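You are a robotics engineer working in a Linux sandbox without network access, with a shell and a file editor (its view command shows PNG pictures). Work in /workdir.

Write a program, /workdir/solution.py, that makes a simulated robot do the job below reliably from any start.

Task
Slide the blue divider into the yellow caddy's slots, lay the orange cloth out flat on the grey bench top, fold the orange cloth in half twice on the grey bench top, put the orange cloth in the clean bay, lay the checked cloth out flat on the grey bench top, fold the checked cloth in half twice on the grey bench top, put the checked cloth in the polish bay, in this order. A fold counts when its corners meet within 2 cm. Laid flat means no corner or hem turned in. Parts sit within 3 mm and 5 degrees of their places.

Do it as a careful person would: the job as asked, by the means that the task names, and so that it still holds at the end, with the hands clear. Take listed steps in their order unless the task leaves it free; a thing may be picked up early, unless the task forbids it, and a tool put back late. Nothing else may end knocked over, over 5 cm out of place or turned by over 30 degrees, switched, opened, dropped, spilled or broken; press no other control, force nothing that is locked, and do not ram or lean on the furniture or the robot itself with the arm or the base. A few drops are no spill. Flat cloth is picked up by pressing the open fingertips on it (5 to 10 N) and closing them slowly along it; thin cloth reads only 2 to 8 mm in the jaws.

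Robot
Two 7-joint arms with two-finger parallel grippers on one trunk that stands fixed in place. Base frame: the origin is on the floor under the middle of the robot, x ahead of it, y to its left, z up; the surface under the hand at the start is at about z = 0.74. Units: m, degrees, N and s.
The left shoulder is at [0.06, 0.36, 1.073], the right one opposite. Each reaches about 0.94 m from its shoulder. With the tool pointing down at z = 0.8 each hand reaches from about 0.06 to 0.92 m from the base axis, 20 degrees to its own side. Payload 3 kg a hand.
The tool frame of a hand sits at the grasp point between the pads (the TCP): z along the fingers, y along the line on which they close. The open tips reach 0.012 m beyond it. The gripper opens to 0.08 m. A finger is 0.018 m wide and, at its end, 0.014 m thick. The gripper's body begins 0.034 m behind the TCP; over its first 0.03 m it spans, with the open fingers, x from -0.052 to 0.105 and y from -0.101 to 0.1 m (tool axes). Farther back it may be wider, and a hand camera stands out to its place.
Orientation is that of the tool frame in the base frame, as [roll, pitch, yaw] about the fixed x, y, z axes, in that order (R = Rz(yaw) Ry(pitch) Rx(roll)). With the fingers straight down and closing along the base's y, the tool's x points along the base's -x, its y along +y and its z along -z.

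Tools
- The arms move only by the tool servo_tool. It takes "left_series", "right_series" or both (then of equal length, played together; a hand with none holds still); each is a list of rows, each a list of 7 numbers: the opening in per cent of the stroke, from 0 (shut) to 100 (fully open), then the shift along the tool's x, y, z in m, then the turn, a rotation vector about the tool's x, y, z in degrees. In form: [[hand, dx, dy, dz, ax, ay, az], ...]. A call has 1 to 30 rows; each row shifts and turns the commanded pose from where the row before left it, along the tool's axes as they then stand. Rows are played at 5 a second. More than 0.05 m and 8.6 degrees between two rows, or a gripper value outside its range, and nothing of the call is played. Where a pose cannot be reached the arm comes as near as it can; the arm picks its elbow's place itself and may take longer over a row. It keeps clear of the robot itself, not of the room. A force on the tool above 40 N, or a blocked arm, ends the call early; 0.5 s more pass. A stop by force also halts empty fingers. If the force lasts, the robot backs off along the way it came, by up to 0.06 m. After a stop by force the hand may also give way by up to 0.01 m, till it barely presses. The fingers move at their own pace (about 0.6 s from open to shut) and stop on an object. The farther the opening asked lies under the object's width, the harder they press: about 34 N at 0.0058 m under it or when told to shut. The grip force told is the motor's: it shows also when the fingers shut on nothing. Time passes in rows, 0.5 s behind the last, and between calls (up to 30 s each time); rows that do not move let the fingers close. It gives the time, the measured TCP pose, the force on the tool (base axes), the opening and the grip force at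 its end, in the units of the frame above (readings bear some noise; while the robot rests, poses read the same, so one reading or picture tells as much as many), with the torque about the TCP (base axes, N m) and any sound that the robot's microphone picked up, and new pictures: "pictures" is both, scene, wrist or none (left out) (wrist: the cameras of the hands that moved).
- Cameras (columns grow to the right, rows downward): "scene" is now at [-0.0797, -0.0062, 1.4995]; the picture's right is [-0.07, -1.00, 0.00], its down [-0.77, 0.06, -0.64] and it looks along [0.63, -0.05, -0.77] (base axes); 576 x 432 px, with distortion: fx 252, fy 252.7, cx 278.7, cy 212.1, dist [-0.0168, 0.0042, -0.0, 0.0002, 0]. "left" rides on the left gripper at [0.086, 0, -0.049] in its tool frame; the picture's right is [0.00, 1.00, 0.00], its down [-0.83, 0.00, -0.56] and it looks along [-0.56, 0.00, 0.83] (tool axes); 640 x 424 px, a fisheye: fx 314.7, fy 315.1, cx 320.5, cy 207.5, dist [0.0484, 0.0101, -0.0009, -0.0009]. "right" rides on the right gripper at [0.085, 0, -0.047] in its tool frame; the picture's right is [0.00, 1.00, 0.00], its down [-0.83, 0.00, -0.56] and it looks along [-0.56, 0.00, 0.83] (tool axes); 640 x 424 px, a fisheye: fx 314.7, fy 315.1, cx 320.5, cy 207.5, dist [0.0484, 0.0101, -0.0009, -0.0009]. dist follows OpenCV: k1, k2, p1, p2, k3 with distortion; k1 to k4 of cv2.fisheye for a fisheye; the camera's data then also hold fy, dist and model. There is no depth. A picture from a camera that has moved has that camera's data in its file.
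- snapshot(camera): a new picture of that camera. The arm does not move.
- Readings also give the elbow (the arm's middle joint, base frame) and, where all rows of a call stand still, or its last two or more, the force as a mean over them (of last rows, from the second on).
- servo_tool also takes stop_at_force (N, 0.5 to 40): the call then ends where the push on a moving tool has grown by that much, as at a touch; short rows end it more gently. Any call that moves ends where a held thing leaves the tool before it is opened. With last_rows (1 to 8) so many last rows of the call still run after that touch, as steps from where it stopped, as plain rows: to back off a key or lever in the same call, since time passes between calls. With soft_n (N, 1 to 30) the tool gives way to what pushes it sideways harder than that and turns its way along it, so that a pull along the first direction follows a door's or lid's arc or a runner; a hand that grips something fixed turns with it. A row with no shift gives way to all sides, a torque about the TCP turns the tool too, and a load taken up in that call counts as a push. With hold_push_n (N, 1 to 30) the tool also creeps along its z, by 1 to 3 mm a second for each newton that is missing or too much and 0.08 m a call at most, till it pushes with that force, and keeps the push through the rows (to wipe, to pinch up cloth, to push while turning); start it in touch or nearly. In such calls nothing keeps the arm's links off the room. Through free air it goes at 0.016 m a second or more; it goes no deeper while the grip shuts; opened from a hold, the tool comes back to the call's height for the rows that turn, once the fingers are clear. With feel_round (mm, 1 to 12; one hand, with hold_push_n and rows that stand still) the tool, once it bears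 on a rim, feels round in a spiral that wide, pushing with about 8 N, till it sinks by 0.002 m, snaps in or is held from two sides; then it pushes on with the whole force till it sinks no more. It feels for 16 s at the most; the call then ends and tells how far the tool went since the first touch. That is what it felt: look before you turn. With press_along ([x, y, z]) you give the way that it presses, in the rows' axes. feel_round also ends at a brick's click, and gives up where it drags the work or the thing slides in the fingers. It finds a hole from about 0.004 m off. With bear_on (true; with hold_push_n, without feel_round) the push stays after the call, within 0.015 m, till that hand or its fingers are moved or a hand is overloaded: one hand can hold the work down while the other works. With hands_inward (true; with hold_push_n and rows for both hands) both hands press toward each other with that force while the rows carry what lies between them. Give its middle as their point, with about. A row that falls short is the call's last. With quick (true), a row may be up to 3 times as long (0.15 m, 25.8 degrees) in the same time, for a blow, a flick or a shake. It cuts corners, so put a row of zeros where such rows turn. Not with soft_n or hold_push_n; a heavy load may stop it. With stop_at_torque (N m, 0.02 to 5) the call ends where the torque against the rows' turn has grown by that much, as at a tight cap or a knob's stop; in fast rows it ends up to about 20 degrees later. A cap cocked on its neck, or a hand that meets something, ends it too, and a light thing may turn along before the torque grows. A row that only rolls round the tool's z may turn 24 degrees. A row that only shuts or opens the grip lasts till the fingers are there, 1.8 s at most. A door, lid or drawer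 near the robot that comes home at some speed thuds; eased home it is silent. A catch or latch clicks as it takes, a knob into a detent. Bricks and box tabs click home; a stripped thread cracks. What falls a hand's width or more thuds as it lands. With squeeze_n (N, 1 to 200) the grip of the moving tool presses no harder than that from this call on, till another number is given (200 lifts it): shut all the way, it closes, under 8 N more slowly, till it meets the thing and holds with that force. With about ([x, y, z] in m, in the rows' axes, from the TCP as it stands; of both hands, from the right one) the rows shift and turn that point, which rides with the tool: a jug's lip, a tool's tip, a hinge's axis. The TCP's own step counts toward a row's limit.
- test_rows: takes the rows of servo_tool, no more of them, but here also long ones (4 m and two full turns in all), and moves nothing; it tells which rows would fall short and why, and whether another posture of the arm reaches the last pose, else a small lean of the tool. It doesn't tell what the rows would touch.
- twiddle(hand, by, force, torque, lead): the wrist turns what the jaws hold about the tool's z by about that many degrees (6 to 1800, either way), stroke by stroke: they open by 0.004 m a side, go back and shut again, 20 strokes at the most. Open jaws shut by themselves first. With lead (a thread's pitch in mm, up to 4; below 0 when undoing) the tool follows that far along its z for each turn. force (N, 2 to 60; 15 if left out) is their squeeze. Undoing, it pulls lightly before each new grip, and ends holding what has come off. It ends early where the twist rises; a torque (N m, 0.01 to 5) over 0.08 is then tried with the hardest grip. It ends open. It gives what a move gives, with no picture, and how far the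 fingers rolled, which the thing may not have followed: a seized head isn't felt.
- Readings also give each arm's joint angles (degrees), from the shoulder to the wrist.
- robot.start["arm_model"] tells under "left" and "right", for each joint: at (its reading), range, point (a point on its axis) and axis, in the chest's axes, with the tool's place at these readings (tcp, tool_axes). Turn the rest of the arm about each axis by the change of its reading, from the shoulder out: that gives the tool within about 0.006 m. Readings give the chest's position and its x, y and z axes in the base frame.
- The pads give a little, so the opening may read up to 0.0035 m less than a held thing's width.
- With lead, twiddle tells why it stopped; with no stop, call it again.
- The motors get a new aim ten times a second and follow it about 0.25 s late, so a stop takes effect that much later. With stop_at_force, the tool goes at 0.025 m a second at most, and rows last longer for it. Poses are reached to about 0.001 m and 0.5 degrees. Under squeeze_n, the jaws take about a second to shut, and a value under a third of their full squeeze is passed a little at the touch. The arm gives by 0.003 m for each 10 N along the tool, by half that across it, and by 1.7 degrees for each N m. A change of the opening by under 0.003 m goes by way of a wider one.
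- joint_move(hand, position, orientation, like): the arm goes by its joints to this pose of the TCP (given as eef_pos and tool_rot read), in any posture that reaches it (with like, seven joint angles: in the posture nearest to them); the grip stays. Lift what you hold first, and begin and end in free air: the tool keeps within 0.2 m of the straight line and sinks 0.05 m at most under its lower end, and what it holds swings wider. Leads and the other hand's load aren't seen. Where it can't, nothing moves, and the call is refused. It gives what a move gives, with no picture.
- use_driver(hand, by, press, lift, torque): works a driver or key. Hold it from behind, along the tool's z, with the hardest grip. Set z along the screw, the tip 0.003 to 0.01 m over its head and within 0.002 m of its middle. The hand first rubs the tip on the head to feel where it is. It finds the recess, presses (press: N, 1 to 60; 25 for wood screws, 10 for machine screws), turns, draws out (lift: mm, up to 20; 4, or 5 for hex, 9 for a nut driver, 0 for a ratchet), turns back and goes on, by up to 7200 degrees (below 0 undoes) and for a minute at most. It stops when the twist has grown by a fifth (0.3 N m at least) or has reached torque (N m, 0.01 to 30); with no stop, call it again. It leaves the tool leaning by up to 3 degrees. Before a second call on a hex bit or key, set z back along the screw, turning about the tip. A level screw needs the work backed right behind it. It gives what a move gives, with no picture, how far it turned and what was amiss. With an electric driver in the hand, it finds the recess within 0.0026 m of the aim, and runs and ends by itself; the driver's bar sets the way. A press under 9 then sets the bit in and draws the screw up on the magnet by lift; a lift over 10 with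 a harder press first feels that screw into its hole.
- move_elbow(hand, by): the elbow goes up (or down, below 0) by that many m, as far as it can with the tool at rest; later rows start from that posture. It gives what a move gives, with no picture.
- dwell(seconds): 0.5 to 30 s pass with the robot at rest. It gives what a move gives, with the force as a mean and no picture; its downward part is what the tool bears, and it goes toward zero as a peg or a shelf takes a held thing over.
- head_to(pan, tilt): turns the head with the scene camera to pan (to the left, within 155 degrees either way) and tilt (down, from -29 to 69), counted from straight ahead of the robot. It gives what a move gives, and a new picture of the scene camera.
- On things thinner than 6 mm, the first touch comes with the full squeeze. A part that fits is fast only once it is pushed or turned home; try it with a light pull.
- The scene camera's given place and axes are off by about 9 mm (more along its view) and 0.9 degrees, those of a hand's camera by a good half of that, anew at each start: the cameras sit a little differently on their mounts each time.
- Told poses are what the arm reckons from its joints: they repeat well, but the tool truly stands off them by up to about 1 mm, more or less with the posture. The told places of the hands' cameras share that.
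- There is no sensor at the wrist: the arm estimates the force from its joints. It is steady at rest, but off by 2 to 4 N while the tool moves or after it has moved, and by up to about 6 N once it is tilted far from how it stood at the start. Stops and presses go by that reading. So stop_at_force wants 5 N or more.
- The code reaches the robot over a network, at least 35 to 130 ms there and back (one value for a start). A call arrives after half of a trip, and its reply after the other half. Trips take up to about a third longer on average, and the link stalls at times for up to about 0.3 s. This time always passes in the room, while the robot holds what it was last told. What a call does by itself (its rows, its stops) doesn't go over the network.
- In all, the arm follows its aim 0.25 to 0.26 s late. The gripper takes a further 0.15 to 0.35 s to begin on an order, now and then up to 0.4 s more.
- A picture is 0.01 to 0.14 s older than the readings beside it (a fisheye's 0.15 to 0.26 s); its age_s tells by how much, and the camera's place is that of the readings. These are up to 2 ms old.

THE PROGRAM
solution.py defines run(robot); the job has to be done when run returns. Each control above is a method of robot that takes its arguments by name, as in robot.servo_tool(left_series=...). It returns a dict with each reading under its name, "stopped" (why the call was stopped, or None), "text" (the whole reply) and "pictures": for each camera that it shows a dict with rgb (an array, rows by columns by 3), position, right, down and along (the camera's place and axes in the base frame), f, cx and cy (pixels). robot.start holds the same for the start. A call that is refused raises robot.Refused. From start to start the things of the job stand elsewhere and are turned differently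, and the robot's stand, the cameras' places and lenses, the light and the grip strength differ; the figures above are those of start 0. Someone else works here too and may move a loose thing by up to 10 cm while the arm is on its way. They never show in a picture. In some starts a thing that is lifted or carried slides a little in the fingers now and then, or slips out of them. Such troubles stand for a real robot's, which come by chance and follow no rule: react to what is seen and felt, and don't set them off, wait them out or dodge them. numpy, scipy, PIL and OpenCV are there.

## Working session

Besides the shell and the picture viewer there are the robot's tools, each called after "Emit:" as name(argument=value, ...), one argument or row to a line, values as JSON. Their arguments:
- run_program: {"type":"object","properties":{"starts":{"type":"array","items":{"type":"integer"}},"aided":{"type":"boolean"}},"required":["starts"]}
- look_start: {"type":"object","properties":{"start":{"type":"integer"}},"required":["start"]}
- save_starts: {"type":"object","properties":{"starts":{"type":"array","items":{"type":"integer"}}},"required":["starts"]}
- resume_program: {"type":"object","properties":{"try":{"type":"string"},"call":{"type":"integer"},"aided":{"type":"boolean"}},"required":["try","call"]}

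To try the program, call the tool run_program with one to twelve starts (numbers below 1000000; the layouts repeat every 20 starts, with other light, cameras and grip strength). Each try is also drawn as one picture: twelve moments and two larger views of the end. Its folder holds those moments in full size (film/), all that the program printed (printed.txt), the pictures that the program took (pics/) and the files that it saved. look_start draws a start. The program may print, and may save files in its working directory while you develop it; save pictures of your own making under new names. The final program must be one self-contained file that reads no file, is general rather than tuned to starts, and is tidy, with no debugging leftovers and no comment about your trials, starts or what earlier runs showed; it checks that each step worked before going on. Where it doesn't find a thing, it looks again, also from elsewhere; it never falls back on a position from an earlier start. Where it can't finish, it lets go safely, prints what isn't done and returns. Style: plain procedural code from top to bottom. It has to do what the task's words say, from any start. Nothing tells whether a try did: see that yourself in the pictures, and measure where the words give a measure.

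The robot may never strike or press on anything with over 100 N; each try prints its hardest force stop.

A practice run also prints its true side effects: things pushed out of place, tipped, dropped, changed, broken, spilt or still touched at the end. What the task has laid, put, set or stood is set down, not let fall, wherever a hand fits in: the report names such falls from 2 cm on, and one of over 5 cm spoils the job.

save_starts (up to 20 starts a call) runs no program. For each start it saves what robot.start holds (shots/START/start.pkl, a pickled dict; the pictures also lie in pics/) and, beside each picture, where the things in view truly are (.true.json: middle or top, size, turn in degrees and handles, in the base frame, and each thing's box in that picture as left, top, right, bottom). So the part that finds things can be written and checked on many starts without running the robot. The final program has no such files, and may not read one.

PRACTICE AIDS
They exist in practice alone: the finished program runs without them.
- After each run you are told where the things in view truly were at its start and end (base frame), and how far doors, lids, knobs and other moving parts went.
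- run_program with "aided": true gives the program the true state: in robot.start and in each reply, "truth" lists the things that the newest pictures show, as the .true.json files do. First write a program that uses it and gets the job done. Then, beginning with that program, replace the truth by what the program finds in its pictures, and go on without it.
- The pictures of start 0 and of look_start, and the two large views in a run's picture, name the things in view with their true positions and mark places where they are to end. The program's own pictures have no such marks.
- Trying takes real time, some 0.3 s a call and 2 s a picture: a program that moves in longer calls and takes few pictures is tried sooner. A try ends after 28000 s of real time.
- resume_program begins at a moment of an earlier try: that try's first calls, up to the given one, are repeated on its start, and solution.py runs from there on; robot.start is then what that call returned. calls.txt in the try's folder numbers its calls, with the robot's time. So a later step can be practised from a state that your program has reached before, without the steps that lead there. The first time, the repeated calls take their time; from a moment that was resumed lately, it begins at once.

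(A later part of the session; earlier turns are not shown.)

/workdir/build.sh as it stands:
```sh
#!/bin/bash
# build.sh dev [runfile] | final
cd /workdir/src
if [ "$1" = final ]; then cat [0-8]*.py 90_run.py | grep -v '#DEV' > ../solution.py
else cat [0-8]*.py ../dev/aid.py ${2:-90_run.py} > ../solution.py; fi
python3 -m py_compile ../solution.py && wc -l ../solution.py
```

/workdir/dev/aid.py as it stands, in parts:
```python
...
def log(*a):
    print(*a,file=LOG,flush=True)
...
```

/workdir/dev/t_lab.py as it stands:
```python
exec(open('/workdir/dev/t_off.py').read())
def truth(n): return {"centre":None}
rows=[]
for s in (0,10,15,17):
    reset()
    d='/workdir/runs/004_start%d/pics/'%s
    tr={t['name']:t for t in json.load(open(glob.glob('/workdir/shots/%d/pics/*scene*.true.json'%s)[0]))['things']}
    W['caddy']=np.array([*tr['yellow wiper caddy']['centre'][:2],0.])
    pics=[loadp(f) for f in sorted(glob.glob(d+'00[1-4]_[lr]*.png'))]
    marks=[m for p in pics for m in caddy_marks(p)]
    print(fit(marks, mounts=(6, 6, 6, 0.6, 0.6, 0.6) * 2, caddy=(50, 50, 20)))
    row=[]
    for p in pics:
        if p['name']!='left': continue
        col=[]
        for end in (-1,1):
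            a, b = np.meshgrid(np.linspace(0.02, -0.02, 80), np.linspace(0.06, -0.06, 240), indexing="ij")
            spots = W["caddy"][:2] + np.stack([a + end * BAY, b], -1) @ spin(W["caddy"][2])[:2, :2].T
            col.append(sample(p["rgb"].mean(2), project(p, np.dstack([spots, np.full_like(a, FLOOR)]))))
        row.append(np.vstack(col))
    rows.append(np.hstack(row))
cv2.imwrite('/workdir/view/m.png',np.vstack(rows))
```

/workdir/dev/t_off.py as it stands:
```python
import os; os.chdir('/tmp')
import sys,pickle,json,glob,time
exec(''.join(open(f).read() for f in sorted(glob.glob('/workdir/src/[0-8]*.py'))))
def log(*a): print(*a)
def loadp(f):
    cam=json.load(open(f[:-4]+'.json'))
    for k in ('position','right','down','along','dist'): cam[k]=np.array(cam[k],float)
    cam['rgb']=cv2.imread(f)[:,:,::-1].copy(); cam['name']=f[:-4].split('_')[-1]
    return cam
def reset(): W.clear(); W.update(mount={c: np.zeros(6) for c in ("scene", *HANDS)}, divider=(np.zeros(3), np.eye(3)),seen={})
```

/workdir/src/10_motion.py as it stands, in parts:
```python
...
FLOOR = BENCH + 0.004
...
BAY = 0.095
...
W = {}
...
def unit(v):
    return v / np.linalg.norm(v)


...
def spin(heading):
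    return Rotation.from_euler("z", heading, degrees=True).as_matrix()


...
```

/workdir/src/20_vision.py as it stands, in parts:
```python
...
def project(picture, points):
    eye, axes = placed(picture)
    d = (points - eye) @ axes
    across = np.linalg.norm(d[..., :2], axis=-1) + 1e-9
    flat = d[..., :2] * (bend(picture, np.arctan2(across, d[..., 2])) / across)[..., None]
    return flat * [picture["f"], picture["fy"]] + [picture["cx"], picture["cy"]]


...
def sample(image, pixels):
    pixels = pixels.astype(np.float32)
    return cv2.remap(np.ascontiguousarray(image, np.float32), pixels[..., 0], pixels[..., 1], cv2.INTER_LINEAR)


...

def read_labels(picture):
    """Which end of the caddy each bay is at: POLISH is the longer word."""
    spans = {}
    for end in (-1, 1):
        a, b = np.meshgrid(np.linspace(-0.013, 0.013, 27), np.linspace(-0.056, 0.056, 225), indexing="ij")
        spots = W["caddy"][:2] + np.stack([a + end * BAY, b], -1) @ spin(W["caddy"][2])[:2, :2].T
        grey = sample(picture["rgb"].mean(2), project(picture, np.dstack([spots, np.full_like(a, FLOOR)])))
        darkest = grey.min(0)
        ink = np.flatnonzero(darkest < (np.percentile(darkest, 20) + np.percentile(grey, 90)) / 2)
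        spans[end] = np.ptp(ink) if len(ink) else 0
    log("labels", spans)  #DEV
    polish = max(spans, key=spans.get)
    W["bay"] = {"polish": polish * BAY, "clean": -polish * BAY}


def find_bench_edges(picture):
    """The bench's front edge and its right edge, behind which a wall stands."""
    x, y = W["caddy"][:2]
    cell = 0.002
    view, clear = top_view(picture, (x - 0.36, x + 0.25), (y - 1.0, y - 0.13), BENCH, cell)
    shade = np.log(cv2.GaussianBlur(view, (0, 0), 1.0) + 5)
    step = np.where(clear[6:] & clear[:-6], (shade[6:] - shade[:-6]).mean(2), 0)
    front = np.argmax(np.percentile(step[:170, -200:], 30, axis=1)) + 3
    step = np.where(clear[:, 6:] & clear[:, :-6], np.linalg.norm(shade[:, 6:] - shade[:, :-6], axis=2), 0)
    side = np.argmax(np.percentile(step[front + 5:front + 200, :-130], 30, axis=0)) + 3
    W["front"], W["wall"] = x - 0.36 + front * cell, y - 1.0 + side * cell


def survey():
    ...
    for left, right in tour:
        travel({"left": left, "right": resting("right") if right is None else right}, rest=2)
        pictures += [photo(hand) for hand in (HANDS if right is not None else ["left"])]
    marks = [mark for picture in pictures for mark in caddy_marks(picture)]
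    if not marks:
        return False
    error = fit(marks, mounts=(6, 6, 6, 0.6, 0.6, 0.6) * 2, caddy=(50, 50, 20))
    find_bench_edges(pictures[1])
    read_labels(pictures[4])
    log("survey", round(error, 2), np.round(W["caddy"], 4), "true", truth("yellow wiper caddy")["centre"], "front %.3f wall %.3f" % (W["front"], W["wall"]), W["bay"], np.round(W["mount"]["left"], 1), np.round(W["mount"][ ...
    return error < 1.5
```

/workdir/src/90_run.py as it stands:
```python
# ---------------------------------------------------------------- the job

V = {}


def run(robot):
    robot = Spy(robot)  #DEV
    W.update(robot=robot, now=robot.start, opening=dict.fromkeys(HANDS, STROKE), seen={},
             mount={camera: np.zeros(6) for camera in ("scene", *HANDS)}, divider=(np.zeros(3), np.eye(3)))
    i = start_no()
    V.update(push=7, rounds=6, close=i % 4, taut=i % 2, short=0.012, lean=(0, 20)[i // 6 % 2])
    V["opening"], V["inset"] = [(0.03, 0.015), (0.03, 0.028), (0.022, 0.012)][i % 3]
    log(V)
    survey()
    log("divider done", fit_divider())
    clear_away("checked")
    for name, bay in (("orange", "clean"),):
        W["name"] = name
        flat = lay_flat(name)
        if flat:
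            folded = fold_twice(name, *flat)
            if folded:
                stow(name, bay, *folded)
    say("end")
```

View /workdir/view/m.png

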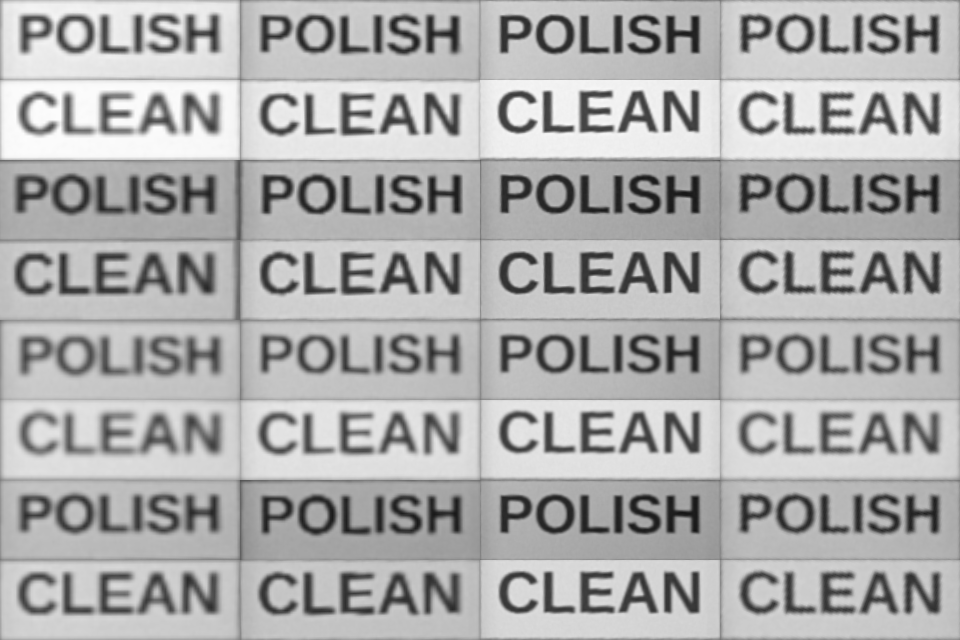

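```bash
cd /workdir && python3 - <<'E'
import re
s=open('src/20_vision.py').read()
a=s.index('def read_labels'); b=s.index('def find_bench_edges')
s=s[:a]+'''def word_shape(ink):
    """The inked part of an image at a standard size, fit for correlating."""
    x, y, w, h = cv2.boundingRect((ink > 0.5 * ink.max()).astype(np.uint8))
    shape = cv2.GaussianBlur(cv2.resize(ink[y:y + max(h, 1), x:x + max(w, 1)], (100, 20), interpolation=cv2.INTER_AREA), (0, 0), 1.5)
    return unit(shape - shape.mean() + 1e-9)


def read_labels(pictures):
    """Which end of the caddy each bay is at, from the words on their labels."""
    words = {bay: word_shape(cv2.putText(np.zeros((100, 400), np.uint8), bay.upper(), (20, 75), cv2.FONT_HERSHEY_SIMPLEX, 2.5, 255, 8).astype(np.float32))
             for bay in ("clean", "polish")}
    vote = 0.0
    for picture in pictures:
        for end in (-1, 1):
            a, b = np.meshgrid(np.linspace(0.017, -0.017, 68), np.linspace(0.056, -0.056, 224), indexing="ij")
            spots = W["caddy"][:2] + np.stack([a + end * BAY, b], -1) @ spin(W["caddy"][2])[:2, :2].T
            grey = sample(picture["rgb"].mean(2), project(picture, np.dstack([spots, np.full_like(a, FLOOR)])))
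            seen = word_shape((np.percentile(grey, 75) - grey).clip(0))
            like = {bay: max((word * seen).sum(), (word * seen[::-1, ::-1]).sum()) for bay, word in words.items()}
            vote += end * (like["clean"] - like["polish"])
    log("labels", round(vote, 2))  #DEV
    W["bay"] = {"clean": np.copysign(BAY, vote), "polish": -np.copysign(BAY, vote)}


'''+s[b:]
s=s.replace('read_labels(pictures[4])','read_labels(pictures[::2])')
open('src/20_vision.py','w').write(s)
s=open('dev/t_lab.py').read()
s=s[:s.index('    row=[]')]+'''    for p in pics:
        if p['name']=='left': read_labels([p])
'''
open('dev/t_lab.py','w').write(s)
E
OMP_NUM_THREADS=1 python3 dev/t_lab.py; W=480 C=4 python3 dev/mont.py 4:0 1-4
```

```text
0.3359995168724097
labels 1.45
labels 1.42
labels 1.46
labels 1.44
0.4018275695064373
labels 1.45
labels 1.4
labels 1.43
labels 1.46
0.3220581351749647
labels 1.41
labels 1.42
labels 1.41
labels 1.41
0.33219963481489706
labels 1.45
labels 1.45
labels 1.45
labels 1.43
7
```

View /workdir/view/m.png

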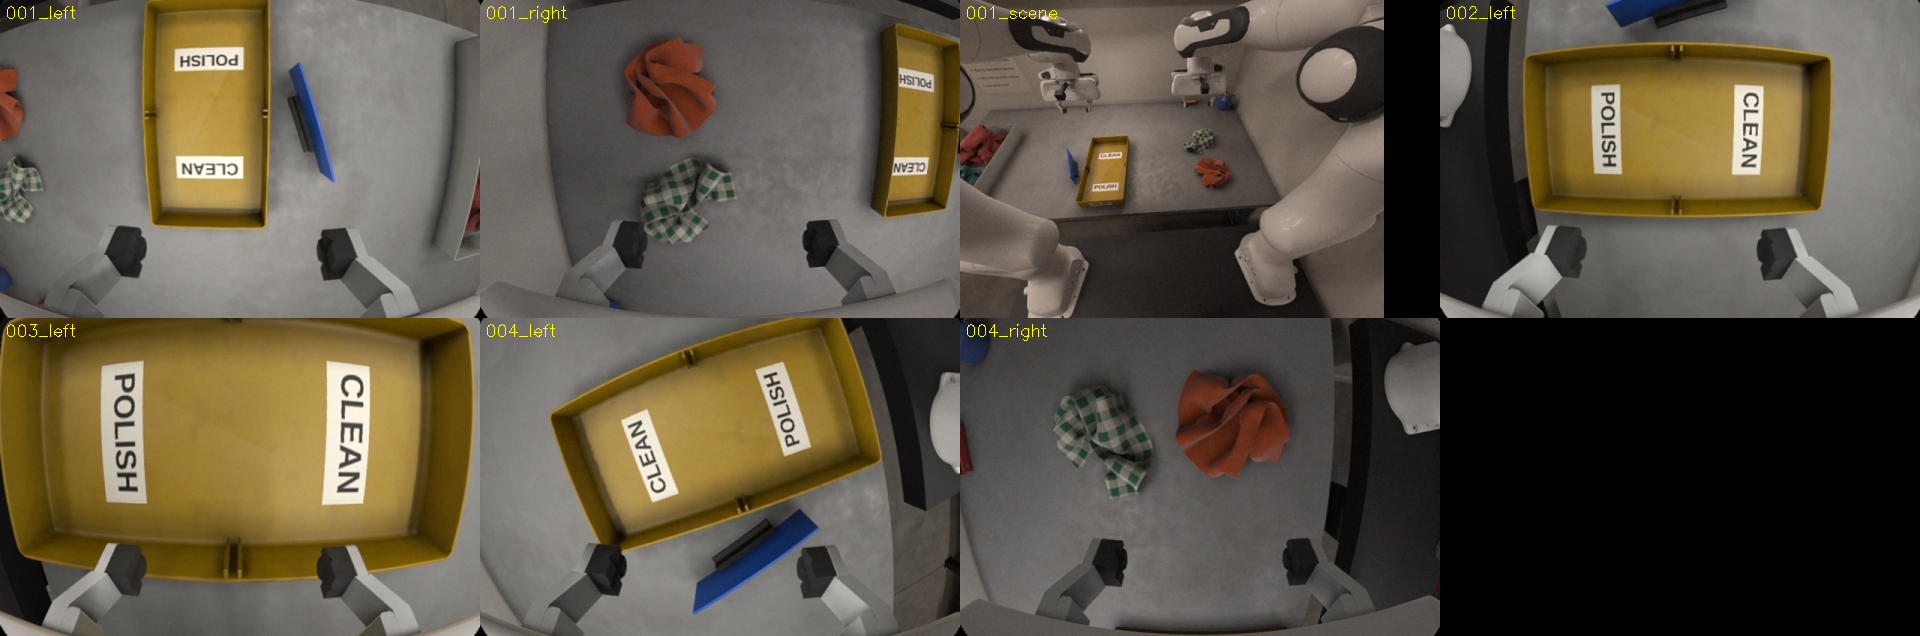

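```bash
cd /workdir && ./build.sh dev
```

```text
967 ../solution.py
```

Emit:
run_program(
  starts=[0,1,2,3,4,5,6,7,8,9,10,11],
  aided=true,
)

```text
start 0: the program ran to its end; ended at 232 s after 106 calls; force stops 0; side effects: none; picture: runs/006_start0/film.png
truly, at the start (base frame, m): blue divider middle [0.489, 0.421, 0.78], turned -70.0 degrees; orange cloth middle [0.412, -0.271, 0.758], its own corners [[0.389, -0.289, 0.741], [0.35, -0.206, 0.741], [0.438, -0.183, 0.741], [0.485, -0.351, 0.741]], 30% lying open; grey bench top top [0.645, 0.295, 0.74], turned 90.0 degrees; clean bay top [0.57, 0.25, 0.744], turned -180.0 degrees; checked cloth middle [0.638, -0.255, 0.757], its own corners [[0.694, -0.303, 0.744], [0.683, -0.192, 0.743], [0.63, -0.143, 0.744], [0.603, -0.316, 0.745]], 27% lying open; polish bay top [0.38, 0.25, 0.744], turned -180.0 degrees; yellow wiper caddy middle [0.475, 0.25, 0.767], turned -180.0 degrees; divider rest middle [0.489, 0.421, 0.751], turned -70.0 degrees
truly, at the end (base frame, m): blue divider middle [0.475, 0.251, 0.778], turned -180.0 degrees; orange cloth middle [0.377, -0.096, 0.748], its own corners [[0.521, -0.131, 0.741], [0.339, -0.231, 0.755], [0.402, 0.014, 0.741], [0.362, -0.026, 0.741]], 44% lying open; grey bench top top [0.645, 0.295, 0.74], turned 90.0 degrees; clean bay top [0.57, 0.25, 0.744], turned -180.0 degrees; checked cloth middle [0.703, -0.42, 0.758], its own corners [[0.698, -0.487, 0.742], [0.725, -0.382, 0.741], [0.661, -0.372, 0.741], [0.636, -0.433, 0.741]], 20% lying open; polish bay top [0.38, 0.25, 0.744], turned -180.0 degrees; divider rest middle [0.489, 0.421, 0.751], turned -70.0 degrees; yellow wiper caddy middle [0.475, 0.25, 0.767], turned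 -180.0 degrees

start 1: the program ran to its end; ended at 327 s after 182 calls; force stops 0; side effects: none; picture: runs/006_start1/film.png
truly, at the start (base frame, m): blue divider middle [0.526, 0.439, 0.78], turned -90.0 degrees; orange cloth middle [0.512, -0.271, 0.758], its own corners [[0.489, -0.289, 0.741], [0.45, -0.206, 0.741], [0.538, -0.183, 0.741], [0.585, -0.351, 0.741]], 30% lying open; grey bench top top [0.745, 0.295, 0.74], turned 90.0 degrees; clean bay top [0.67, 0.25, 0.744], turned -180.0 degrees; checked cloth middle [0.738, -0.255, 0.757], its own corners [[0.794, -0.303, 0.744], [0.783, -0.192, 0.743], [0.73, -0.143, 0.744], [0.703, -0.316, 0.745]], 27% lying open; polish bay top [0.48, 0.25, 0.744], turned -180.0 degrees; yellow wiper caddy middle [0.575, 0.25, 0.767], turned -180.0 degrees; divider rest middle [0.526, 0.439, 0.751], turned -90.0 degrees
truly, at the end (base frame, m): blue divider middle [0.393, 0.1, 0.774], turned -89.0 degrees; orange cloth middle [0.552, -0.184, 0.749], its own corners [[0.67, -0.091, 0.746], [0.52, -0.071, 0.747], [0.583, -0.22, 0.747], [0.586, -0.344, 0.741]], 56% lying open; grey bench top top [0.745, 0.295, 0.74], turned 90.0 degrees; clean bay top [0.67, 0.25, 0.744], turned -180.0 degrees; checked cloth middle [0.791, -0.416, 0.759], its own corners [[0.801, -0.475, 0.743], [0.802, -0.372, 0.741], [0.715, -0.4, 0.741], [0.74, -0.446, 0.741]], 19% lying open; polish bay top [0.48, 0.25, 0.744], turned -180.0 degrees; yellow wiper caddy middle [0.575, 0.25, 0.767], turned -180.0 degrees; divider rest middle [0.526, 0.439, 0.751], turned -90.0 degrees

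start 2: the program ran to its end; ended at 338 s after 186 calls; force stops 0; side effects: none; picture: runs/006_start2/film.png
truly, at the start (base frame, m): blue divider middle [0.589, 0.407, 0.78], turned -92.0 degrees; orange cloth middle [0.512, -0.271, 0.758], its own corners [[0.489, -0.289, 0.741], [0.45, -0.206, 0.741], [0.538, -0.183, 0.741], [0.585, -0.351, 0.741]], 30% lying open; grey bench top top [0.745, 0.295, 0.74], turned 90.0 degrees; clean bay top [0.67, 0.25, 0.744], turned -180.0 degrees; checked cloth middle [0.738, -0.255, 0.757], its own corners [[0.794, -0.303, 0.744], [0.783, -0.192, 0.743], [0.73, -0.143, 0.744], [0.703, -0.316, 0.745]], 27% lying open; polish bay top [0.48, 0.25, 0.744], turned -180.0 degrees; yellow wiper caddy middle [0.575, 0.25, 0.767], turned -180.0 degrees; divider rest middle [0.589, 0.407, 0.751], turned -92.0 degrees
truly, at the end (base frame, m): blue divider middle [0.602, 0.109, 0.742], turned 89.0 degrees; orange cloth middle [0.586, -0.166, 0.749], its own corners [[0.554, -0.346, 0.741], [0.522, -0.151, 0.759], [0.58, -0.007, 0.741], [0.568, -0.097, 0.758]], 38% lying open; grey bench top top [0.745, 0.295, 0.74], turned 90.0 degrees; clean bay top [0.67, 0.25, 0.744], turned -180.0 degrees; checked cloth middle [0.796, -0.421, 0.757], its own corners [[0.782, -0.494, 0.742], [0.859, -0.382, 0.741], [0.822, -0.405, 0.741], [0.73, -0.442, 0.741]], 22% lying open; polish bay top [0.48, 0.25, 0.744], turned -180.0 degrees; divider rest middle [0.589, 0.407, 0.751], turned -92.0 degrees; yellow wiper caddy middle [0.575, 0.25, 0.767], turned -180.0 degrees

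start 3: the program ran to its end; ended at 356 s after 202 calls; force stops 0; side effects: none; picture: runs/006_start3/film.png
truly, at the start (base frame, m): blue divider middle [0.602, 0.448, 0.78], turned -110.0 degrees; orange cloth middle [0.512, -0.271, 0.758], its own corners [[0.488, -0.289, 0.741], [0.45, -0.206, 0.741], [0.538, -0.183, 0.741], [0.585, -0.351, 0.741]], 30% lying open; grey bench top top [0.745, 0.295, 0.74], turned 90.0 degrees; clean bay top [0.67, 0.25, 0.744], turned 180.0 degrees; checked cloth middle [0.738, -0.256, 0.757], its own corners [[0.794, -0.304, 0.744], [0.783, -0.193, 0.743], [0.73, -0.143, 0.744], [0.703, -0.317, 0.745]], 27% lying open; polish bay top [0.48, 0.25, 0.744], turned 180.0 degrees; yellow wiper caddy middle [0.575, 0.25, 0.767], turned 180.0 degrees; divider rest middle [0.602, 0.448, 0.751], turned -110.0 degrees
truly, at the end (base frame, m): blue divider middle [0.536, 0.111, 0.742], turned 90.0 degrees; orange cloth middle [0.553, -0.093, 0.743], its own corners [[0.686, -0.23, 0.745], [0.672, 0.024, 0.741], [0.417, 0.044, 0.746], [0.443, -0.197, 0.741]], 93% lying open; grey bench top top [0.745, 0.295, 0.74], turned 90.0 degrees; clean bay top [0.67, 0.25, 0.744], turned 180.0 degrees; checked cloth middle [0.785, -0.419, 0.759], its own corners [[0.813, -0.492, 0.748], [0.741, -0.449, 0.741], [0.776, -0.362, 0.742], [0.734, -0.447, 0.746]], 17% lying open; polish bay top [0.48, 0.25, 0.744], turned 180.0 degrees; yellow wiper caddy middle [0.575, 0.25, 0.767], turned 180.0 degrees; divider rest middle [0.603, 0.45, 0.751], turned -110.0 degrees

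start 4: the program ran to its end; ended at 336 s after 189 calls; force stops 0; side effects: none; picture: runs/006_start4/film.png
truly, at the start (base frame, m): blue divider middle [0.44, 0.369, 0.78], turned -91.0 degrees; orange cloth middle [0.462, -0.321, 0.758], its own corners [[0.439, -0.339, 0.741], [0.4, -0.256, 0.741], [0.488, -0.233, 0.741], [0.535, -0.401, 0.741]], 30% lying open; grey bench top top [0.695, 0.245, 0.74], turned 90.0 degrees; clean bay top [0.62, 0.2, 0.744], turned -180.0 degrees; checked cloth middle [0.688, -0.305, 0.757], its own corners [[0.744, -0.353, 0.744], [0.733, -0.242, 0.743], [0.68, -0.193, 0.744], [0.653, -0.366, 0.745]], 27% lying open; polish bay top [0.43, 0.2, 0.744], turned -180.0 degrees; yellow wiper caddy middle [0.525, 0.2, 0.767], turned -180.0 degrees; divider rest middle [0.44, 0.369, 0.751], turned -91.0 degrees
truly, at the end (base frame, m): blue divider middle [0.482, 0.05, 0.774], turned -90.0 degrees; orange cloth middle [0.499, -0.239, 0.75], its own corners [[0.477, -0.394, 0.743], [0.445, -0.246, 0.741], [0.578, -0.08, 0.753], [0.503, -0.163, 0.753]], 36% lying open; grey bench top top [0.695, 0.245, 0.74], turned 90.0 degrees; clean bay top [0.62, 0.2, 0.744], turned -180.0 degrees; checked cloth middle [0.743, -0.478, 0.761], its own corners [[0.735, -0.556, 0.748], [0.726, -0.496, 0.741], [0.716, -0.422, 0.741], [0.687, -0.487, 0.756]], 17% lying open; polish bay top [0.43, 0.2, 0.744], turned -180.0 degrees; yellow wiper caddy middle [0.525, 0.2, 0.767], turned -180.0 degrees; divider rest middle [0.44, 0.372, 0.751], turned -91.0 degrees

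start 5: the program ran to its end; ended at 349 s after 188 calls; force stops 0; side effects: none; picture: runs/006_start5/film.png
truly, at the start (base frame, m): blue divider middle [0.511, 0.443, 0.78], turned -91.0 degrees; orange cloth middle [0.462, -0.271, 0.758], its own corners [[0.439, -0.289, 0.741], [0.4, -0.206, 0.741], [0.488, -0.183, 0.741], [0.535, -0.351, 0.741]], 30% lying open; grey bench top top [0.695, 0.295, 0.74], turned 90.0 degrees; clean bay top [0.62, 0.25, 0.744], turned -180.0 degrees; checked cloth middle [0.688, -0.255, 0.757], its own corners [[0.744, -0.303, 0.744], [0.733, -0.192, 0.743], [0.68, -0.143, 0.744], [0.653, -0.316, 0.745]], 27% lying open; polish bay top [0.43, 0.25, 0.744], turned -180.0 degrees; yellow wiper caddy middle [0.525, 0.25, 0.767], turned -180.0 degrees; divider rest middle [0.511, 0.443, 0.751], turned -91.0 degrees
truly, at the end (base frame, m): blue divider middle [0.455, 0.101, 0.774], turned -90.0 degrees; orange cloth middle [0.52, -0.197, 0.747], its own corners [[0.523, -0.033, 0.741], [0.525, -0.254, 0.741], [0.575, -0.33, 0.741], [0.515, -0.097, 0.741]], 44% lying open; grey bench top top [0.695, 0.295, 0.74], turned 90.0 degrees; clean bay top [0.62, 0.25, 0.744], turned -180.0 degrees; checked cloth middle [0.758, -0.419, 0.758], its own corners [[0.772, -0.469, 0.742], [0.775, -0.389, 0.753], [0.738, -0.374, 0.741], [0.703, -0.447, 0.741]], 20% lying open; polish bay top [0.43, 0.25, 0.744], turned -180.0 degrees; yellow wiper caddy middle [0.525, 0.25, 0.767], turned -180.0 degrees; divider rest middle [0.511, 0.443, 0.751], turned -91.0 degrees

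start 6: the program ran to its end; ended at 328 s after 193 calls; force stops 0; side effects: none; picture: runs/006_start6/film.png
truly, at the start (base frame, m): blue divider middle [0.488, 0.399, 0.78], turned -96.0 degrees; orange cloth middle [0.462, -0.271, 0.758], its own corners [[0.439, -0.289, 0.741], [0.4, -0.206, 0.741], [0.488, -0.183, 0.741], [0.535, -0.351, 0.741]], 30% lying open; grey bench top top [0.695, 0.295, 0.74], turned 90.0 degrees; clean bay top [0.62, 0.25, 0.744], turned -180.0 degrees; checked cloth middle [0.688, -0.255, 0.757], its own corners [[0.744, -0.303, 0.744], [0.733, -0.192, 0.743], [0.68, -0.143, 0.744], [0.653, -0.316, 0.745]], 27% lying open; polish bay top [0.43, 0.25, 0.744], turned -180.0 degrees; yellow wiper caddy middle [0.525, 0.25, 0.767], turned -180.0 degrees; divider rest middle [0.488, 0.399, 0.751], turned -96.0 degrees
truly, at the end (base frame, m): blue divider middle [0.301, 0.103, 0.774], turned -89.0 degrees; orange cloth middle [0.523, -0.134, 0.751], its own corners [[0.485, 0.025, 0.746], [0.546, -0.018, 0.749], [0.465, -0.272, 0.741], [0.489, -0.17, 0.742]], 35% lying open; grey bench top top [0.695, 0.295, 0.74], turned 90.0 degrees; clean bay top [0.62, 0.25, 0.744], turned -180.0 degrees; checked cloth middle [0.748, -0.416, 0.756], its own corners [[0.758, -0.456, 0.741], [0.765, -0.377, 0.745], [0.75, -0.387, 0.741], [0.707, -0.442, 0.741]], 21% lying open; polish bay top [0.43, 0.25, 0.744], turned -180.0 degrees; divider rest middle [0.488, 0.399, 0.751], turned -96.0 degrees; yellow wiper caddy middle [0.525, 0.25, 0.767], turned -180.0 degrees

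start 7: the program ran to its end; ended at 312 s after 184 calls; force stops 0; side effects: none; picture: runs/006_start7/film.png
truly, at the start (base frame, m): blue divider middle [0.537, 0.366, 0.78], turned -104.0 degrees; orange cloth middle [0.462, -0.321, 0.758], its own corners [[0.439, -0.339, 0.741], [0.4, -0.256, 0.741], [0.488, -0.233, 0.741], [0.535, -0.401, 0.741]], 30% lying open; grey bench top top [0.695, 0.245, 0.74], turned 90.0 degrees; clean bay top [0.62, 0.2, 0.744], turned -180.0 degrees; checked cloth middle [0.688, -0.305, 0.757], its own corners [[0.744, -0.353, 0.744], [0.733, -0.242, 0.743], [0.68, -0.193, 0.744], [0.653, -0.366, 0.745]], 27% lying open; polish bay top [0.43, 0.2, 0.744], turned -180.0 degrees; yellow wiper caddy middle [0.525, 0.2, 0.767], turned -180.0 degrees; divider rest middle [0.537, 0.366, 0.751], turned -104.0 degrees
truly, at the end (base frame, m): blue divider middle [0.501, 0.05, 0.774], turned -89.0 degrees; orange cloth middle [0.5, -0.246, 0.75], its own corners [[0.446, -0.195, 0.763], [0.479, -0.11, 0.741], [0.57, -0.232, 0.766], [0.496, -0.419, 0.743]], 39% lying open; grey bench top top [0.695, 0.245, 0.74], turned 90.0 degrees; clean bay top [0.62, 0.2, 0.744], turned -180.0 degrees; checked cloth middle [0.753, -0.475, 0.758], its own corners [[0.749, -0.525, 0.743], [0.792, -0.428, 0.741], [0.747, -0.451, 0.741], [0.677, -0.494, 0.741]], 21% lying open; polish bay top [0.43, 0.2, 0.744], turned -180.0 degrees; divider rest middle [0.537, 0.366, 0.751], turned -104.0 degrees; yellow wiper caddy middle [0.525, 0.2, 0.767], turned -180.0 degrees

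start 8: the program ran to its end; ended at 292 s after 177 calls; force stops 0; side effects: none; picture: runs/006_start8/film.png
truly, at the start (base frame, m): blue divider middle [0.445, 0.351, 0.78], turned -103.0 degrees; orange cloth middle [0.462, -0.321, 0.758], its own corners [[0.439, -0.339, 0.741], [0.4, -0.256, 0.741], [0.488, -0.233, 0.741], [0.535, -0.401, 0.741]], 30% lying open; grey bench top top [0.695, 0.245, 0.74], turned 90.0 degrees; clean bay top [0.62, 0.2, 0.744], turned -180.0 degrees; checked cloth middle [0.688, -0.305, 0.757], its own corners [[0.744, -0.353, 0.744], [0.733, -0.242, 0.743], [0.68, -0.193, 0.744], [0.653, -0.366, 0.745]], 27% lying open; polish bay top [0.43, 0.2, 0.744], turned -180.0 degrees; yellow wiper caddy middle [0.525, 0.2, 0.767], turned -180.0 degrees; divider rest middle [0.445, 0.351, 0.751], turned -103.0 degrees
truly, at the end (base frame, m): blue divider middle [0.567, 0.051, 0.774], turned -90.0 degrees; orange cloth middle [0.505, -0.254, 0.749], its own corners [[0.474, -0.232, 0.741], [0.486, -0.108, 0.741], [0.58, -0.205, 0.743], [0.472, -0.389, 0.741]], 45% lying open; grey bench top top [0.695, 0.245, 0.74], turned 90.0 degrees; clean bay top [0.62, 0.2, 0.744], turned -180.0 degrees; checked cloth middle [0.746, -0.474, 0.761], its own corners [[0.726, -0.55, 0.741], [0.784, -0.452, 0.741], [0.829, -0.424, 0.741], [0.689, -0.481, 0.741]], 22% lying open; polish bay top [0.43, 0.2, 0.744], turned -180.0 degrees; divider rest middle [0.445, 0.351, 0.751], turned -103.0 degrees; yellow wiper caddy middle [0.525, 0.2, 0.767], turned -180.0 degrees

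start 9: the program ran to its end; ended at 308 s after 184 calls; force stops 0; side effects: none; picture: runs/006_start9/film.png
truly, at the start (base frame, m): blue divider middle [0.46, 0.365, 0.78], turned -90.0 degrees; orange cloth middle [0.462, -0.321, 0.758], its own corners [[0.439, -0.339, 0.741], [0.4, -0.256, 0.741], [0.488, -0.233, 0.741], [0.535, -0.401, 0.741]], 30% lying open; grey bench top top [0.695, 0.245, 0.74], turned 90.0 degrees; clean bay top [0.62, 0.2, 0.744], turned -180.0 degrees; checked cloth middle [0.688, -0.305, 0.757], its own corners [[0.744, -0.353, 0.744], [0.733, -0.242, 0.743], [0.68, -0.193, 0.744], [0.653, -0.366, 0.745]], 27% lying open; polish bay top [0.43, 0.2, 0.744], turned -180.0 degrees; yellow wiper caddy middle [0.525, 0.2, 0.767], turned -180.0 degrees; divider rest middle [0.46, 0.365, 0.751], turned -90.0 degrees
truly, at the end (base frame, m): blue divider middle [0.535, 0.053, 0.774], turned -90.0 degrees; orange cloth middle [0.513, -0.237, 0.747], its own corners [[0.488, -0.233, 0.741], [0.524, -0.404, 0.743], [0.522, -0.151, 0.742], [0.551, -0.064, 0.741]], 51% lying open; grey bench top top [0.695, 0.245, 0.74], turned 90.0 degrees; clean bay top [0.62, 0.2, 0.744], turned -180.0 degrees; checked cloth middle [0.752, -0.469, 0.755], its own corners [[0.747, -0.525, 0.741], [0.825, -0.427, 0.741], [0.742, -0.435, 0.741], [0.679, -0.495, 0.742]], 22% lying open; polish bay top [0.43, 0.2, 0.744], turned -180.0 degrees; divider rest middle [0.46, 0.365, 0.751], turned -90.0 degrees; yellow wiper caddy middle [0.525, 0.2, 0.767], turned -180.0 degrees

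start 10: the program ran to its end; ended at 355 s after 191 calls; force stops 13, the hardest at 74 N; side effects: caddy was pushed out of place; picture: runs/006_start10/film.png
truly, at the start (base frame, m): blue divider middle [0.489, 0.349, 0.78], turned -58.0 degrees; orange cloth middle [0.412, -0.371, 0.758], its own corners [[0.389, -0.389, 0.741], [0.35, -0.306, 0.741], [0.438, -0.283, 0.741], [0.485, -0.451, 0.741]], 30% lying open; grey bench top top [0.645, 0.195, 0.74], turned 90.0 degrees; clean bay top [0.57, 0.15, 0.744], turned -180.0 degrees; checked cloth middle [0.638, -0.355, 0.757], its own corners [[0.694, -0.403, 0.744], [0.683, -0.292, 0.743], [0.63, -0.243, 0.744], [0.603, -0.416, 0.745]], 27% lying open; polish bay top [0.38, 0.15, 0.744], turned -180.0 degrees; yellow wiper caddy middle [0.475, 0.15, 0.767], turned -180.0 degrees; divider rest middle [0.489, 0.349, 0.751], turned -58.0 degrees
truly, at the end (base frame, m): blue divider middle [0.383, -0.059, 0.778], turned -29.0 degrees; orange cloth middle [0.455, -0.441, 0.753], its own corners [[0.442, -0.45, 0.747], [0.388, -0.577, 0.741], [0.431, -0.43, 0.741], [0.496, -0.332, 0.741]], 46% lying open; grey bench top top [0.645, 0.195, 0.74], turned 90.0 degrees; clean bay top [0.467, -0.105, 0.744], turned 151.0 degrees; checked cloth middle [0.703, -0.523, 0.758], its own corners [[0.695, -0.572, 0.741], [0.77, -0.47, 0.741], [0.691, -0.5, 0.741], [0.628, -0.543, 0.741]], 22% lying open; polish bay top [0.301, -0.013, 0.744], turned 151.0 degrees; yellow wiper caddy middle [0.384, -0.059, 0.767], turned 151.0 degrees; divider rest middle [0.489, 0.349, 0.751], turned -58.0 degrees

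start 11: the program ran to its end; ended at 341 s after 189 calls; force stops 0; side effects: none; picture: runs/006_start11/film.png
truly, at the start (base frame, m): blue divider middle [0.551, 0.437, 0.78], turned -94.0 degrees; orange cloth middle [0.512, -0.271, 0.758], its own corners [[0.488, -0.289, 0.741], [0.45, -0.206, 0.741], [0.538, -0.183, 0.741], [0.585, -0.351, 0.741]], 30% lying open; grey bench top top [0.745, 0.295, 0.74], turned 90.0 degrees; clean bay top [0.67, 0.25, 0.744], turned 180.0 degrees; checked cloth middle [0.738, -0.256, 0.757], its own corners [[0.794, -0.304, 0.744], [0.783, -0.193, 0.743], [0.73, -0.143, 0.744], [0.703, -0.317, 0.745]], 27% lying open; polish bay top [0.48, 0.25, 0.744], turned 180.0 degrees; yellow wiper caddy middle [0.575, 0.25, 0.767], turned 180.0 degrees; divider rest middle [0.551, 0.437, 0.751], turned -94.0 degrees
truly, at the end (base frame, m): blue divider middle [0.525, 0.103, 0.774], turned -91.0 degrees; orange cloth middle [0.575, -0.181, 0.75], its own corners [[0.588, -0.147, 0.741], [0.554, -0.355, 0.741], [0.454, -0.121, 0.742], [0.599, -0.018, 0.745]], 60% lying open; grey bench top top [0.745, 0.295, 0.74], turned 90.0 degrees; clean bay top [0.67, 0.25, 0.744], turned 180.0 degrees; checked cloth middle [0.779, -0.418, 0.76], its own corners [[0.782, -0.495, 0.742], [0.736, -0.438, 0.741], [0.727, -0.383, 0.741], [0.727, -0.456, 0.741]], 18% lying open; polish bay top [0.48, 0.25, 0.744], turned 180.0 degrees; divider rest middle [0.552, 0.437, 0.751], turned -94.0 degrees; yellow wiper caddy middle [0.575, 0.25, 0.767], turned 180.0 degrees
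```

```bash
cd /workdir; for s in 0 1 2 3 4 5 6 7 8 9 10 11; do grep -E '^(survey|labels)' runs/006_start$s/log.txt | cut -c1-250; done; echo; head -30 runs/006_start1/log.txt | cut -c1-260
```

```text
labels 5.83
survey 0.27 [0.4754 0.2501 0.0125] true [0.475, 0.25, 0.767] front 0.247 wall -0.542 {'clean': np.float32(0.095), 'polish': np.float32(-0.095)} [ 4.9  0.6 -1.1  0.2  0.3 -0.3] [ -4.4  -8.1 -14.9  -0.5   0.3   0.1]
labels 5.84
survey 0.31 [0.5755 0.2498 0.0368] true [0.575, 0.25, 0.767] front 0.343 wall -0.542 {'clean': np.float32(0.095), 'polish': np.float32(-0.095)} [-2.1 -4.  -5.1 -0.2  0.   0.2] [-4.3 -9.2  0.4 -1.   0.1  0.5]
labels 5.96
survey 0.35 [ 0.5752  0.2509 -0.0256] true [0.575, 0.25, 0.767] front 0.343 wall -0.539 {'clean': np.float32(0.095), 'polish': np.float32(-0.095)} [ 0.3 -1.1  1.9 -0.9 -0.1 -0.2] [ 3.4 -8.  -0.  -1.   0.1  0.6]
labels 5.87
survey 0.32 [0.5748 0.2507 0.1099] true [0.575, 0.25, 0.767] front 0.347 wall -0.539 {'clean': np.float32(0.095), 'polish': np.float32(-0.095)} [-0.8 -0.8 -7.1  0.6  0.3  0.4] [ 0.4 -9.2  9.5 -0.5  0.2  0.2]
labels 5.8
survey 0.34 [0.5258 0.2001 0.0225] true [0.525, 0.2, 0.767] front 0.296 wall -0.592 {'clean': np.float32(0.095), 'polish': np.float32(-0.095)} [ 3.4 -1.3  3.6  0.3 -0.6  0.1] [-0.4 -8.3  3.2 -0.6 -0.5  0.2]
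labels 5.91
survey 0.28 [ 0.5252  0.25   -0.0672] true [0.525, 0.25, 0.767] front 0.297 wall -0.542 {'clean': np.float32(0.095), 'polish': np.float32(-0.095)} [ 2.5 -4.7  4.9  0.1  0.2  0.3] [ 3.3  0.2 15.  -0.7  0.  -0.3]
labels 5.8
survey 0.29 [0.5243 0.2515 0.1618] true [0.525, 0.25, 0.767] front 0.296 wall -0.541 {'clean': np.float32(0.095), 'polish': np.float32(-0.095)} [ 0.8  2.5 -3.  -0.6 -0.2  0. ] [ 1.  -3.7 10.2 -0.8 -0.3 -0.1]
labels 5.84
survey 0.29 [0.5246 0.2001 0.0158] true [0.525, 0.2, 0.767] front 0.297 wall -0.588 {'clean': np.float32(0.095), 'polish': np.float32(-0.095)} [-1.4 -2.9 -6.  -0.   0.1  0.4] [  0.1 -10.5   2.3  -0.6   0.2   0.5]
labels 5.77
survey 0.4 [ 0.5256  0.2001 -0.0568] true [0.525, 0.2, 0.767] front 0.296 wall -0.590 {'clean': np.float32(0.095), 'polish': np.float32(-0.095)} [ 2.9 -3.3  7.3  0.1 -0.3 -0.2] [-5.7 -3.3 -2.5 -1.5 -0.   0.3]
labels 5.91
survey 0.3 [ 0.5246  0.2012 -0.0063] true [0.525, 0.2, 0.767] front 0.297 wall -0.587 {'clean': np.float32(0.095), 'polish': np.float32(-0.095)} [ 0.4  0.7  6.  -0.3  0.8 -0. ] [  1.5 -12.3   2.   -0.7   0.7   0.3]
labels 5.86
survey 0.32 [ 0.4745  0.1493 -0.0073] true [0.475, 0.15, 0.767] front 0.244 wall -0.641 {'clean': np.float32(0.095), 'polish': np.float32(-0.095)} [ 3.   2.   2.   0.   0.3 -0.4] [ 1.2 -9.8  4.1 -1.  -0.3  0.5]
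labels 5.99
survey 0.3 [ 0.5753  0.2505 -0.0508] true [0.575, 0.25, 0.767] front 0.345 wall -0.541 {'clean': np.float32(0.095), 'polish': np.float32(-0.095)} [-5.7  2.1  2.4  0.1 -0.2  0. ] [-7.2 -7.4 -3.8 -0.3  1.   0.6]

{'push': 7, 'rounds': 6, 'close': 1, 'taut': 1, 'short': 0.012, 'lean': 0, 'opening': 0.03, 'inset': 0.028}
labels 5.84
survey 0.31 [0.5755 0.2498 0.0368] true [0.575, 0.25, 0.767] front 0.343 wall -0.542 {'clean': np.float32(0.095), 'polish': np.float32(-0.095)} [-2.1 -4.  -5.1 -0.2  0.   0.2] [-4.3 -9.2  0.4 -1.   0.1  0.5]
divider found 0.38 [0.526  0.4392 0.78  ] 0.3 ([0.526, 0.439, 0.78], -90.0, 0)
divider near [0.5272 0.4382 0.78  ] 0.3 ([0.526, 0.439, 0.78], -90.0, 0)
held 0.73 ['caddy', 'label', 'label', 'caddy', 'label', 'caddy', 'label', 'divider', 'divider'] caddy [ 0.5738  0.2501 -0.0696] div [0.5755 0.2484 0.8517] [-0.0012  0.      0.0159] [-90.2   0.1  -0.2] ([0.576, 0.252, 0.852], -180.0, 0)
aimed #25 t=38(63) | L [0.5738, 0.2512, 0.8513] F[0.7, 0.8, 0.6] w3.8 elb -0.23
blocked #26 t=41(67) | L [0.5737, 0.2518, 0.8353] F[-0.5, -0.1, 0.8] w3.8 elb -0.23
held 0.72 ['caddy', 'label', 'label', 'caddy', 'label', 'caddy', 'label', 'divider', 'divider'] caddy [ 0.5732  0.25   -0.0437] div [0.5738 0.2537 0.8516] [0.0023 0.0002 0.0151] [-90.1   5.8  -0.5] ([0.575, 0.255, 0.851], -180.0, 6)
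aimed #33 t=48(81) | L [0.5736, 0.2499, 0.8496] F[0.5, 0.8, 0.1] w3.8 elb -0.23
blocked #34 t=50(84) | L [0.5735, 0.2494, 0.8369] F[1.3, -0.8, 0.6] w3.8 elb -0.23
held 1.51 ['caddy', 'label', 'label', 'caddy', 'caddy', 'label', 'divider', 'divider'] caddy [ 0.5722  0.2501 -0.0748] div [0.5734 0.251  0.8516] [0.0035 0.0003 0.0143] [-90.1  10.1  -0.8] ([0.574, 0.252, 0.851], -179.0, 4)
aimed #41 t=57(97) | L [0.5729, 0.2497, 0.8494] F[0.5, -0.7, -1.1] w3.8 elb -0.24
blocked #42 t=59(99) | L [0.5728, 0.2498, 0.8442] F[0.4, 0.4, 0.9] w3.8 elb -0.24
held 1.28 ['caddy', 'label', 'label', 'caddy', 'label', 'caddy', 'label', 'divider', 'divider'] caddy [ 0.5725  0.2504 -0.0987] div [0.5727 0.2484 0.8507] [0.002  0.0003 0.0147] [-90.1   9.5  -1.1] ([0.574, 0.251, 0.85], 180.0, 1)
aimed #49 t=66(116) | L [0.5716, 0.2509, 0.8503] F[1.7, 0.2, -0.4] w3.8 elb -0.24
blocked #50 t=68(118) | L [0.5712, 0.2507, 0.8444] F[1.8, 0.6, -1.1] w3.8 elb -0.24
held 1.1 ['caddy', 'label', 'label', 'caddy', 'label', 'caddy', 'label', 'divider', 'divider'] caddy [ 0.5728  0.2505 -0.0371] div [0.5721 0.2502 0.8503] [0.0021 0.0002 0.0145] [-89.9   9.   -1.2] ([0.573, 0.253, 0.85], -180.0, 1)
aimed #57 t=75(132) | L [0.5729, 0.2522, 0.8499] F[2.2, 0.6, -1.0] w3.8 elb -0.24
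blocked #58 t=77(135) | L [0.5734, 0.252, 0.8443] F[2.0, -0.4, -0.5] w3.8 elb -0.24
held 1.03 ['caddy', 'label', 'label', 'caddy', 'label', 'caddy', 'label', 'divider', 'divider'] caddy [ 0.5729  0.2502 -0.0143] div [0.5734 0.2516 0.8504] [0.0023 0.0002 0.0142] [-89.8   8.   -1.4] ([0.574, 0.254, 0.85], -180.0, 1)
aimed #65 t=84(151) | L [0.573, 0.2477, 0.8501] F[1.7, 0.0, -1.5] w3.8 elb -0.24
blocked #66 t=85(154) | L [0.5731, 0.2488, 0.8445] F[1.8, 0.1, 1.0] w3.8 elb -0.24
held 0.88 ['caddy', 'label', 'label', 'caddy', 'label', 'caddy', 'label', 'divider', 'divider'] caddy [ 0.5727  0.2499 -0.0305] div [0.5732 0.2504 0.8502] [0.0026 0.0002 0.0143] [-89.8   7.1  -1.5] ([0.574, 0.252, 0.85], -180.0, 1)
aimed #73 t=93(171) | L [0.5749, 0.2483, 0.8498] F[1.3, -0.3, 0.0] w3.8 elb -0.24
pushed #75 t=97(179) | L [0.5761, 0.249, 0.8174] F[1.5, 0.2, 0.5] w3.8 elb -0.24
blocked #75 t=97(179) | L [0.5761, 0.249, 0.8174] F[1.5, 0.2, 0.5] w3.8 elb -0.24
held 2.7 ['caddy', 'label', 'label', 'caddy', 'caddy', 'label', 'divider', 'divider'] caddy [ 0.5722  0.2495 -0.0523] div [0.573  0.2473 0.8533] [-0.0004  0.0002  0.012 ] [-89.8  23.6  -1.7] ([0.574, 0.255, 0.851], -179.0, 16)
aimed #82 t=105(195) | L [0.569, 0.255, 0.8462] F[1.0, 0.1, -0.5] w3.8 elb -0.24
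blocked #83 t=106(198) | L [0.5698, 0.2538, 0.8437] F[0.9, -0.3, 1.4] w3.8 elb -0.24
```

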